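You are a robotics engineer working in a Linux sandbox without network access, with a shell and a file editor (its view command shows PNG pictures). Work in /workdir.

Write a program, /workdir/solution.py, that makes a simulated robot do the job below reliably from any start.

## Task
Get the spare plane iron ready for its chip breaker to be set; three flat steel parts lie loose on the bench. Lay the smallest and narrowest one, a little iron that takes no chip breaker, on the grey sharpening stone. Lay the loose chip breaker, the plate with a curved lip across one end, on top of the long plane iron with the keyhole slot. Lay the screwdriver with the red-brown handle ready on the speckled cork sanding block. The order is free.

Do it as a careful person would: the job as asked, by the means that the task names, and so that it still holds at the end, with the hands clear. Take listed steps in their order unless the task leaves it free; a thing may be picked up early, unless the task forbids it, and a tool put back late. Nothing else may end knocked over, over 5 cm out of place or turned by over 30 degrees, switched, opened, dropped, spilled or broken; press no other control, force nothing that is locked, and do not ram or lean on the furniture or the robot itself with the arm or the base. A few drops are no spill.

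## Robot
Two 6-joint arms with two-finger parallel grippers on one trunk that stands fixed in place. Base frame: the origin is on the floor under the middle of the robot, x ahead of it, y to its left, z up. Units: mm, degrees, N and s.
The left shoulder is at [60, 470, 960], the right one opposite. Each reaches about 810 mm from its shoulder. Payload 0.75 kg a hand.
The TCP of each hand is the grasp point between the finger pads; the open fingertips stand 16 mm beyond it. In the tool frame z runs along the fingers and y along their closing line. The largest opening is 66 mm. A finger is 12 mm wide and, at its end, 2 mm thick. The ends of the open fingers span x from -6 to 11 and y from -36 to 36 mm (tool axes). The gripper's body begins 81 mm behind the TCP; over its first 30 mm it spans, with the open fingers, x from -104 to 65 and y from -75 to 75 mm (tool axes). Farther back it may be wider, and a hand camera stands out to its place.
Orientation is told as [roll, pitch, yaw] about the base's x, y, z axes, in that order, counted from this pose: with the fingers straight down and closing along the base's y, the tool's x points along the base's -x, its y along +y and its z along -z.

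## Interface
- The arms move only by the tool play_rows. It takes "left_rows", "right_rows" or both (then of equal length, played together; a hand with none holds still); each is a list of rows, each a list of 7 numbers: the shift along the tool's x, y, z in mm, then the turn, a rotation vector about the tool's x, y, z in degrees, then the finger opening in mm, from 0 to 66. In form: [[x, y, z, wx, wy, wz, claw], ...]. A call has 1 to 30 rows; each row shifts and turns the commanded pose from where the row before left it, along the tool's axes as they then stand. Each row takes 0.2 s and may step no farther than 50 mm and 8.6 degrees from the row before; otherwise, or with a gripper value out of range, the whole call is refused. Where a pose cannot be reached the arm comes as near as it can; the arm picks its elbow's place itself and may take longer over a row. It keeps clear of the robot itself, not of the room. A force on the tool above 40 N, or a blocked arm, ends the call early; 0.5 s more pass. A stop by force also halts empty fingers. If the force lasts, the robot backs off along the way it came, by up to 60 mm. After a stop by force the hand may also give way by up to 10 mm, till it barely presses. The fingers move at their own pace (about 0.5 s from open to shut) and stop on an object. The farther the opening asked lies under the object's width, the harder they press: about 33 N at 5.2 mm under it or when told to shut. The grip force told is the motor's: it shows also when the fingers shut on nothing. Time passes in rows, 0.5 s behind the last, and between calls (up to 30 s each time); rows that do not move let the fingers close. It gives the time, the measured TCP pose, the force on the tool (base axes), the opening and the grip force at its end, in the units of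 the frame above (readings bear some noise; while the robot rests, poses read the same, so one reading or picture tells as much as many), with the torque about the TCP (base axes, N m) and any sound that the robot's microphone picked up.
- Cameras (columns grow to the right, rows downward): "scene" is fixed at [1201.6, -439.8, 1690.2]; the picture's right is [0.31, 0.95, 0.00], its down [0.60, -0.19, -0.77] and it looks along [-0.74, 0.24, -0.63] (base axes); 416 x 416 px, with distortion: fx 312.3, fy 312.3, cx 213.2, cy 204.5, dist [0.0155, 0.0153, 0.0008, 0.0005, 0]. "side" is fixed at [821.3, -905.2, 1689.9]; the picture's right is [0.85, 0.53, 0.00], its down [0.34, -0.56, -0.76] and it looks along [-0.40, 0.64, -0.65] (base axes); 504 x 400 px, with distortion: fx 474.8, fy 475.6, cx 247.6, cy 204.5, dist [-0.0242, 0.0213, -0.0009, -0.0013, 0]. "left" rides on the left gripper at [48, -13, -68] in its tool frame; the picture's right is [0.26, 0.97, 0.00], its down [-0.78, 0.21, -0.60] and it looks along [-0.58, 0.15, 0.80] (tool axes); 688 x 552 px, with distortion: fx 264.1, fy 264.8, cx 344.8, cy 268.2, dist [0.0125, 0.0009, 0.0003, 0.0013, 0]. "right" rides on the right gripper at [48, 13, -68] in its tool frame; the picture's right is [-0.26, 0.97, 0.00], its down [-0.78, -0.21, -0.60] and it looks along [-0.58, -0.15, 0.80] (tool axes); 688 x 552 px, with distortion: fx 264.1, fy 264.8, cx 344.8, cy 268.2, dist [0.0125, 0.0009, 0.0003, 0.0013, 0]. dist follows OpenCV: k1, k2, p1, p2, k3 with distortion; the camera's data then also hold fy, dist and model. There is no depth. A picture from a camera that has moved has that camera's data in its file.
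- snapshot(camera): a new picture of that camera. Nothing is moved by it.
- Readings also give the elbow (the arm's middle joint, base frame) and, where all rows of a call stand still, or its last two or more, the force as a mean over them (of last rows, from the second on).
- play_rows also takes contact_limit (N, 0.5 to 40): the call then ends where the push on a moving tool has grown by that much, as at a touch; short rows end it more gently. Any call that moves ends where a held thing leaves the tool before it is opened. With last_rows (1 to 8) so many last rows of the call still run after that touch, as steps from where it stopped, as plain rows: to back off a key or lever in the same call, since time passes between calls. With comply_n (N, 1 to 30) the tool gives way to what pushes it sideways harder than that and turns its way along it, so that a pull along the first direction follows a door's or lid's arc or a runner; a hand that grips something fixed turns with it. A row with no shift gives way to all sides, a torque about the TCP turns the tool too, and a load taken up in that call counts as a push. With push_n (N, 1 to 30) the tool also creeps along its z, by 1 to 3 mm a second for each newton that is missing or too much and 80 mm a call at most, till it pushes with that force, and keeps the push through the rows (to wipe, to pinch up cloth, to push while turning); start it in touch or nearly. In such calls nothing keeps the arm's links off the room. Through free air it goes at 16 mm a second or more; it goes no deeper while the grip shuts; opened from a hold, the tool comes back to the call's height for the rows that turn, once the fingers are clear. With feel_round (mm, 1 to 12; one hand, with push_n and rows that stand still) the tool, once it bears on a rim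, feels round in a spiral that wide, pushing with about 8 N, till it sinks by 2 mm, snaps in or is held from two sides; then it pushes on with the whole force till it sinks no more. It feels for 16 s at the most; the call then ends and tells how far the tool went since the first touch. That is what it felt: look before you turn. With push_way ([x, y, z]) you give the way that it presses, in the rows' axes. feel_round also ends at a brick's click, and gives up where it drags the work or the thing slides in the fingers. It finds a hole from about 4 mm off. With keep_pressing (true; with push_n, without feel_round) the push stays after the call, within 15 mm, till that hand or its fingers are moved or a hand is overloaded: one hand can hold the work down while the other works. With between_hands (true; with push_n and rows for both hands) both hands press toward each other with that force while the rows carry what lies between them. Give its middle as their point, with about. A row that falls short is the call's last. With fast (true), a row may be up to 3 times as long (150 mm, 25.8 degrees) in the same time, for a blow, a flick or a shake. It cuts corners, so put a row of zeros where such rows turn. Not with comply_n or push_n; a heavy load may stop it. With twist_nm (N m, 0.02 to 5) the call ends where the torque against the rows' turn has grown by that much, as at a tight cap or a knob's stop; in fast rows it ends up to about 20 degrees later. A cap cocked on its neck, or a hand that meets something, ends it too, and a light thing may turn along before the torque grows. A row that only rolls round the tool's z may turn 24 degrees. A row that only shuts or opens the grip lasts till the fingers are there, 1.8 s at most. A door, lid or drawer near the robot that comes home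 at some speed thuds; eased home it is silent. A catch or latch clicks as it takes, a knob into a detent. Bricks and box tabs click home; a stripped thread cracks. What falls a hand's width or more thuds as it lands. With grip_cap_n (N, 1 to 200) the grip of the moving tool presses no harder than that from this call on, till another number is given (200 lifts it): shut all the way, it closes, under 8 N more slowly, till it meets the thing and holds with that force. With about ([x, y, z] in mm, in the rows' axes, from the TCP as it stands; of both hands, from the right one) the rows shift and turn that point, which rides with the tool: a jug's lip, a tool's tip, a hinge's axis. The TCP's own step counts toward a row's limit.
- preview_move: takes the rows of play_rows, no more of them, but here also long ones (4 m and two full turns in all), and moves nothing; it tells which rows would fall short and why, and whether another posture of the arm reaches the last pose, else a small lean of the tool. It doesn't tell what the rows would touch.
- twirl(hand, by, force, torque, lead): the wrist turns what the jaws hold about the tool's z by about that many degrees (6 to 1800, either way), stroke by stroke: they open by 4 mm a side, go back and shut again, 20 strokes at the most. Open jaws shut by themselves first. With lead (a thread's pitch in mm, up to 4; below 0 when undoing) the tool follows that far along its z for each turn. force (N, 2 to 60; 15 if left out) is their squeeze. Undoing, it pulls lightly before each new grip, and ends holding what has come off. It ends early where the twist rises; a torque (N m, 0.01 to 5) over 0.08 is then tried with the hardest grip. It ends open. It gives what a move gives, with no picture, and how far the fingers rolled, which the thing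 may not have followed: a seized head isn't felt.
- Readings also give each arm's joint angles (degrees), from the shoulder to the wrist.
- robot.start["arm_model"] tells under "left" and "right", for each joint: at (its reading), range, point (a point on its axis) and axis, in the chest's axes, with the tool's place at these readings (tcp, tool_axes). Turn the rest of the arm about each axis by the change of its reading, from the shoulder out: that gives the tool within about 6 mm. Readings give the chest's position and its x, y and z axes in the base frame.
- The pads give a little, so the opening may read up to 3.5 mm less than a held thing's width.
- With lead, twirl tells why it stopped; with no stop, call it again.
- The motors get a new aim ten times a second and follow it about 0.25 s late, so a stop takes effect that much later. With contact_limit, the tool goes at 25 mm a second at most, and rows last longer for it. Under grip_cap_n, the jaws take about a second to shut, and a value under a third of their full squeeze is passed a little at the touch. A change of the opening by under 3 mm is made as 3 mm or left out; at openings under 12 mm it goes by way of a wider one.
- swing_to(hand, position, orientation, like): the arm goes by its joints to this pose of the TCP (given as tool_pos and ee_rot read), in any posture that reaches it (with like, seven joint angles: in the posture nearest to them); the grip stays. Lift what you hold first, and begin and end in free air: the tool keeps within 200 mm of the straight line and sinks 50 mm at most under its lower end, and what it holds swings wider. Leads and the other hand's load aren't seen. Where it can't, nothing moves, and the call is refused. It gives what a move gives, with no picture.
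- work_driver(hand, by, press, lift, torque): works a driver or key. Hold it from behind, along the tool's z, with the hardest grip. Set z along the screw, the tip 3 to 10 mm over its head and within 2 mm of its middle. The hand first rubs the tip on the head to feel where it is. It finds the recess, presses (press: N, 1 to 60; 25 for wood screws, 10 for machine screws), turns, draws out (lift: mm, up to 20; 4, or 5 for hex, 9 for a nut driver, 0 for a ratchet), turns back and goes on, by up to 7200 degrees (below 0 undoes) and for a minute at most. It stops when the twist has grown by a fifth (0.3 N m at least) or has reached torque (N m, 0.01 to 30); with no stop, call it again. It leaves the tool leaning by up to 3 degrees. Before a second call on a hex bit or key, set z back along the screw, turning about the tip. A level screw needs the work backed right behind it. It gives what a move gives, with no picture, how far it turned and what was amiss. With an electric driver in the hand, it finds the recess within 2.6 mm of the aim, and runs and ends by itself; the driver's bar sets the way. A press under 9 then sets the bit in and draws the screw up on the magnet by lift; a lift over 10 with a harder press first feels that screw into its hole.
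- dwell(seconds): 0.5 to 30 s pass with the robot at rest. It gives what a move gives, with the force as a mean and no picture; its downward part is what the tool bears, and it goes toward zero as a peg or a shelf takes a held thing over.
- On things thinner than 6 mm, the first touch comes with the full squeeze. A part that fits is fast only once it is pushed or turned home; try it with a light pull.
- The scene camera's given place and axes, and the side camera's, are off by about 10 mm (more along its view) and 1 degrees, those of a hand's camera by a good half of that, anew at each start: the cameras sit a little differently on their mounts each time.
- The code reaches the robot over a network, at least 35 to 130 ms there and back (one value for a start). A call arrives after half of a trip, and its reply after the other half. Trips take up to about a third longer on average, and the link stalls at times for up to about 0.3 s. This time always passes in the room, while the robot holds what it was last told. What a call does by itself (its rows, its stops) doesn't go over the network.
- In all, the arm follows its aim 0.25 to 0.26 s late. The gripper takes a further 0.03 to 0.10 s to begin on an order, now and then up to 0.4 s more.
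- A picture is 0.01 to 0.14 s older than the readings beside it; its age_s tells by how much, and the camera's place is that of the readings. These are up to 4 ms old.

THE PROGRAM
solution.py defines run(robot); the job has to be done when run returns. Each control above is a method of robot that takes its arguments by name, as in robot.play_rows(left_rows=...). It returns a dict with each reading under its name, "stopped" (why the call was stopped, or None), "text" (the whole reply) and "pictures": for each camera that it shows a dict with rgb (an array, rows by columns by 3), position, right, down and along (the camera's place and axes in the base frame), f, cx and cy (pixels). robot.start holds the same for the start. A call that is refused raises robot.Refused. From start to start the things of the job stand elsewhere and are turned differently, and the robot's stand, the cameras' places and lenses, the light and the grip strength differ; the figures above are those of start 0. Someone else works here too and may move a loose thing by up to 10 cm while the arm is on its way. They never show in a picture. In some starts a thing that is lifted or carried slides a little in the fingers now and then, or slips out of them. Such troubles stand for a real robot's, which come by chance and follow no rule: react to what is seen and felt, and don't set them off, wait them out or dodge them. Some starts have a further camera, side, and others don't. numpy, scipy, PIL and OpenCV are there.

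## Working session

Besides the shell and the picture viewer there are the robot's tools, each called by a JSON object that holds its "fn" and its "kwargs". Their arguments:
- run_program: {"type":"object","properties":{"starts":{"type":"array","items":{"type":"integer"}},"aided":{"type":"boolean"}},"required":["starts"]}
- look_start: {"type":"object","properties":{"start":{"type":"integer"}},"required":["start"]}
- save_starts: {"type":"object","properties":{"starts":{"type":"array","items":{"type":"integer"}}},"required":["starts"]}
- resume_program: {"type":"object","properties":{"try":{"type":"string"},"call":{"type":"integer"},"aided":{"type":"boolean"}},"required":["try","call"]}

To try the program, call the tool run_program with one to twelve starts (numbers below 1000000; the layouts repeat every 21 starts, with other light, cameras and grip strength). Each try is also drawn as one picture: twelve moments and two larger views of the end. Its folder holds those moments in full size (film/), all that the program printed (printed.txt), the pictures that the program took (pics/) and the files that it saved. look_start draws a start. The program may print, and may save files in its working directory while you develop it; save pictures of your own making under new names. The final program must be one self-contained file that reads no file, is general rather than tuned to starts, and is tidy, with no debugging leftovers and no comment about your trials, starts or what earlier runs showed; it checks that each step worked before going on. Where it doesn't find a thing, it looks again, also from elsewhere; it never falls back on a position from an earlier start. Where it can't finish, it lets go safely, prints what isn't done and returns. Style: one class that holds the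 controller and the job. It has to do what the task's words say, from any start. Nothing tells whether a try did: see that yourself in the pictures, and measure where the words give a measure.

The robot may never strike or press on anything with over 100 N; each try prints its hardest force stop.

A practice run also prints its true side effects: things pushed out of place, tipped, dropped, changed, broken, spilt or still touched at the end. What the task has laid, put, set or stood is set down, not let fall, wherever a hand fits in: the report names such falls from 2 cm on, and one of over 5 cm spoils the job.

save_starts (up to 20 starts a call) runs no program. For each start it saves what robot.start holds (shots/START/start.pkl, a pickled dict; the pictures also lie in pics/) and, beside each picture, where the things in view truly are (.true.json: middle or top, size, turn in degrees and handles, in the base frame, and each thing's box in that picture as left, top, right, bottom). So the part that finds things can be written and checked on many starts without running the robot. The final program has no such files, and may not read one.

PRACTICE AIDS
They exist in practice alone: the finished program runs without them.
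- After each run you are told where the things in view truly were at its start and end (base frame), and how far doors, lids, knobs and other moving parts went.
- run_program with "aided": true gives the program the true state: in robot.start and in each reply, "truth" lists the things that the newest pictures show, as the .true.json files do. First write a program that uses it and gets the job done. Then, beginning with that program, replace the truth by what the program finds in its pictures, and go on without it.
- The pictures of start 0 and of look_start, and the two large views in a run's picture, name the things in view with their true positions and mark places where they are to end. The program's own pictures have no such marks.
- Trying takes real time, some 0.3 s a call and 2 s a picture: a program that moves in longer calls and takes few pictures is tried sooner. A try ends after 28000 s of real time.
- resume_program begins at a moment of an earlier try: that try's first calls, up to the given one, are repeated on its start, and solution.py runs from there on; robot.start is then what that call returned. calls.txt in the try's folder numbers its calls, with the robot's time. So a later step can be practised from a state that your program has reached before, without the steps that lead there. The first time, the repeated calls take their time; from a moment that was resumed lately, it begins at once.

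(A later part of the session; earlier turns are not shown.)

View /tmp/m2073b.png

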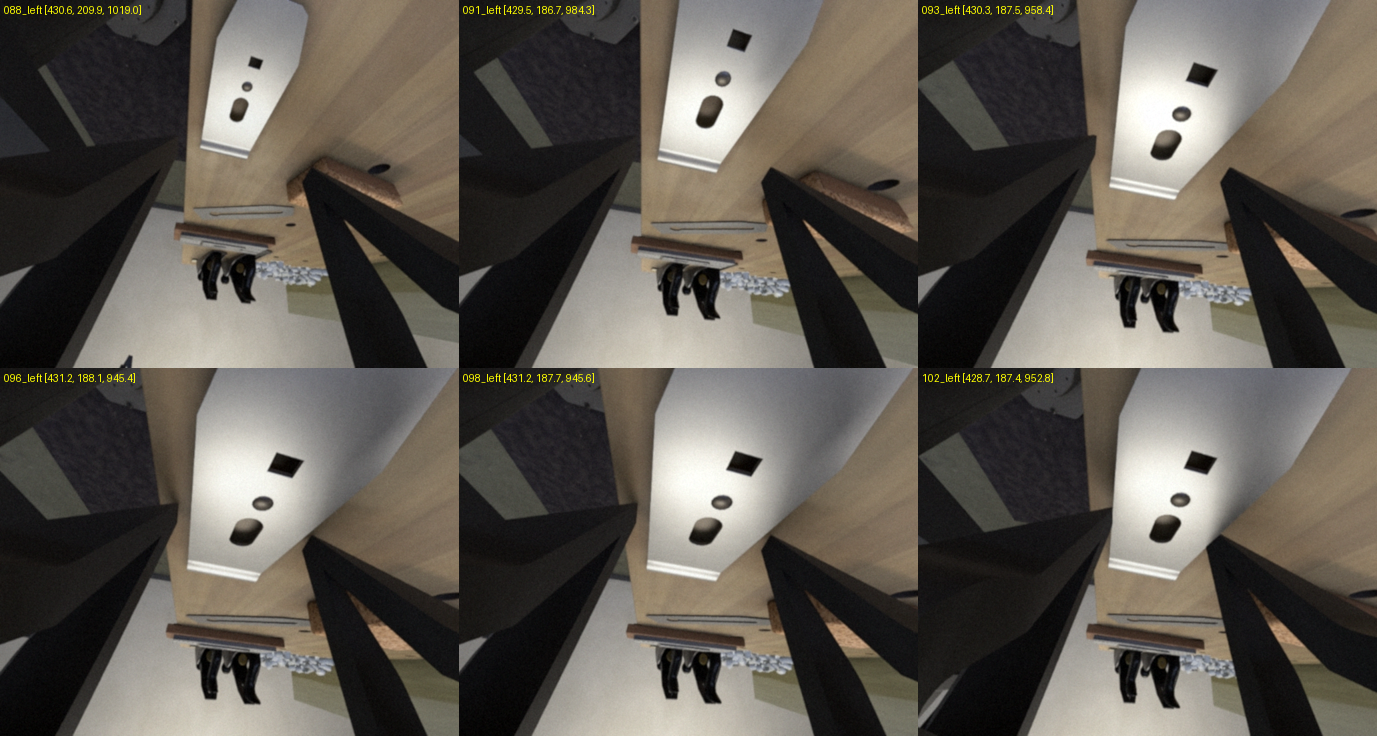

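```bash
cd /workdir && cmp solution.py final_v5.py && cmp solution.py runs/045_start2074/solution.py && cmp solution.py runs/044_start2054/solution.py && echo "solution.py is the tested file"; for d in runs/044_* runs/045_*; do echo "$d slips=$(grep -c 'left the tool' $d/printed.txt) other=$(grep failed $d/printed.txt | grep -vc 'left the tool') last=$(tail -1 $d/printed.txt)"; done; cat runs/04[45]_*/printed.txt | grep -c 'left the tool'; grep -n -E "open\(|pickle|truth|imwrite|\.save\(" solution.py
```

```text
solution.py is the tested file
runs/044_start2054 slips=0 other=0 last=done
runs/044_start2055 slips=0 other=0 last=done
runs/044_start2056 slips=1 other=0 last=done
runs/044_start2057 slips=0 other=0 last=done
runs/044_start2058 slips=1 other=1 last=done
runs/044_start2059 slips=7 other=0 last=done
runs/044_start2060 slips=2 other=0 last=done
runs/044_start2061 slips=0 other=1 last=done
runs/044_start2062 slips=0 other=0 last=done
runs/044_start2063 slips=0 other=2 last=done
runs/045_start2064 slips=0 other=0 last=done
runs/045_start2065 slips=0 other=0 last=done
runs/045_start2066 slips=0 other=0 last=done
runs/045_start2067 slips=0 other=0 last=done
runs/045_start2068 slips=0 other=0 last=done
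runs/045_start2069 slips=1 other=0 last=done
runs/045_start2070 slips=0 other=0 last=done
runs/045_start2071 slips=0 other=0 last=done
runs/045_start2072 slips=2 other=1 last=done
runs/045_start2073 slips=3 other=1 last=done
runs/045_start2074 slips=0 other=0 last=done
17
```

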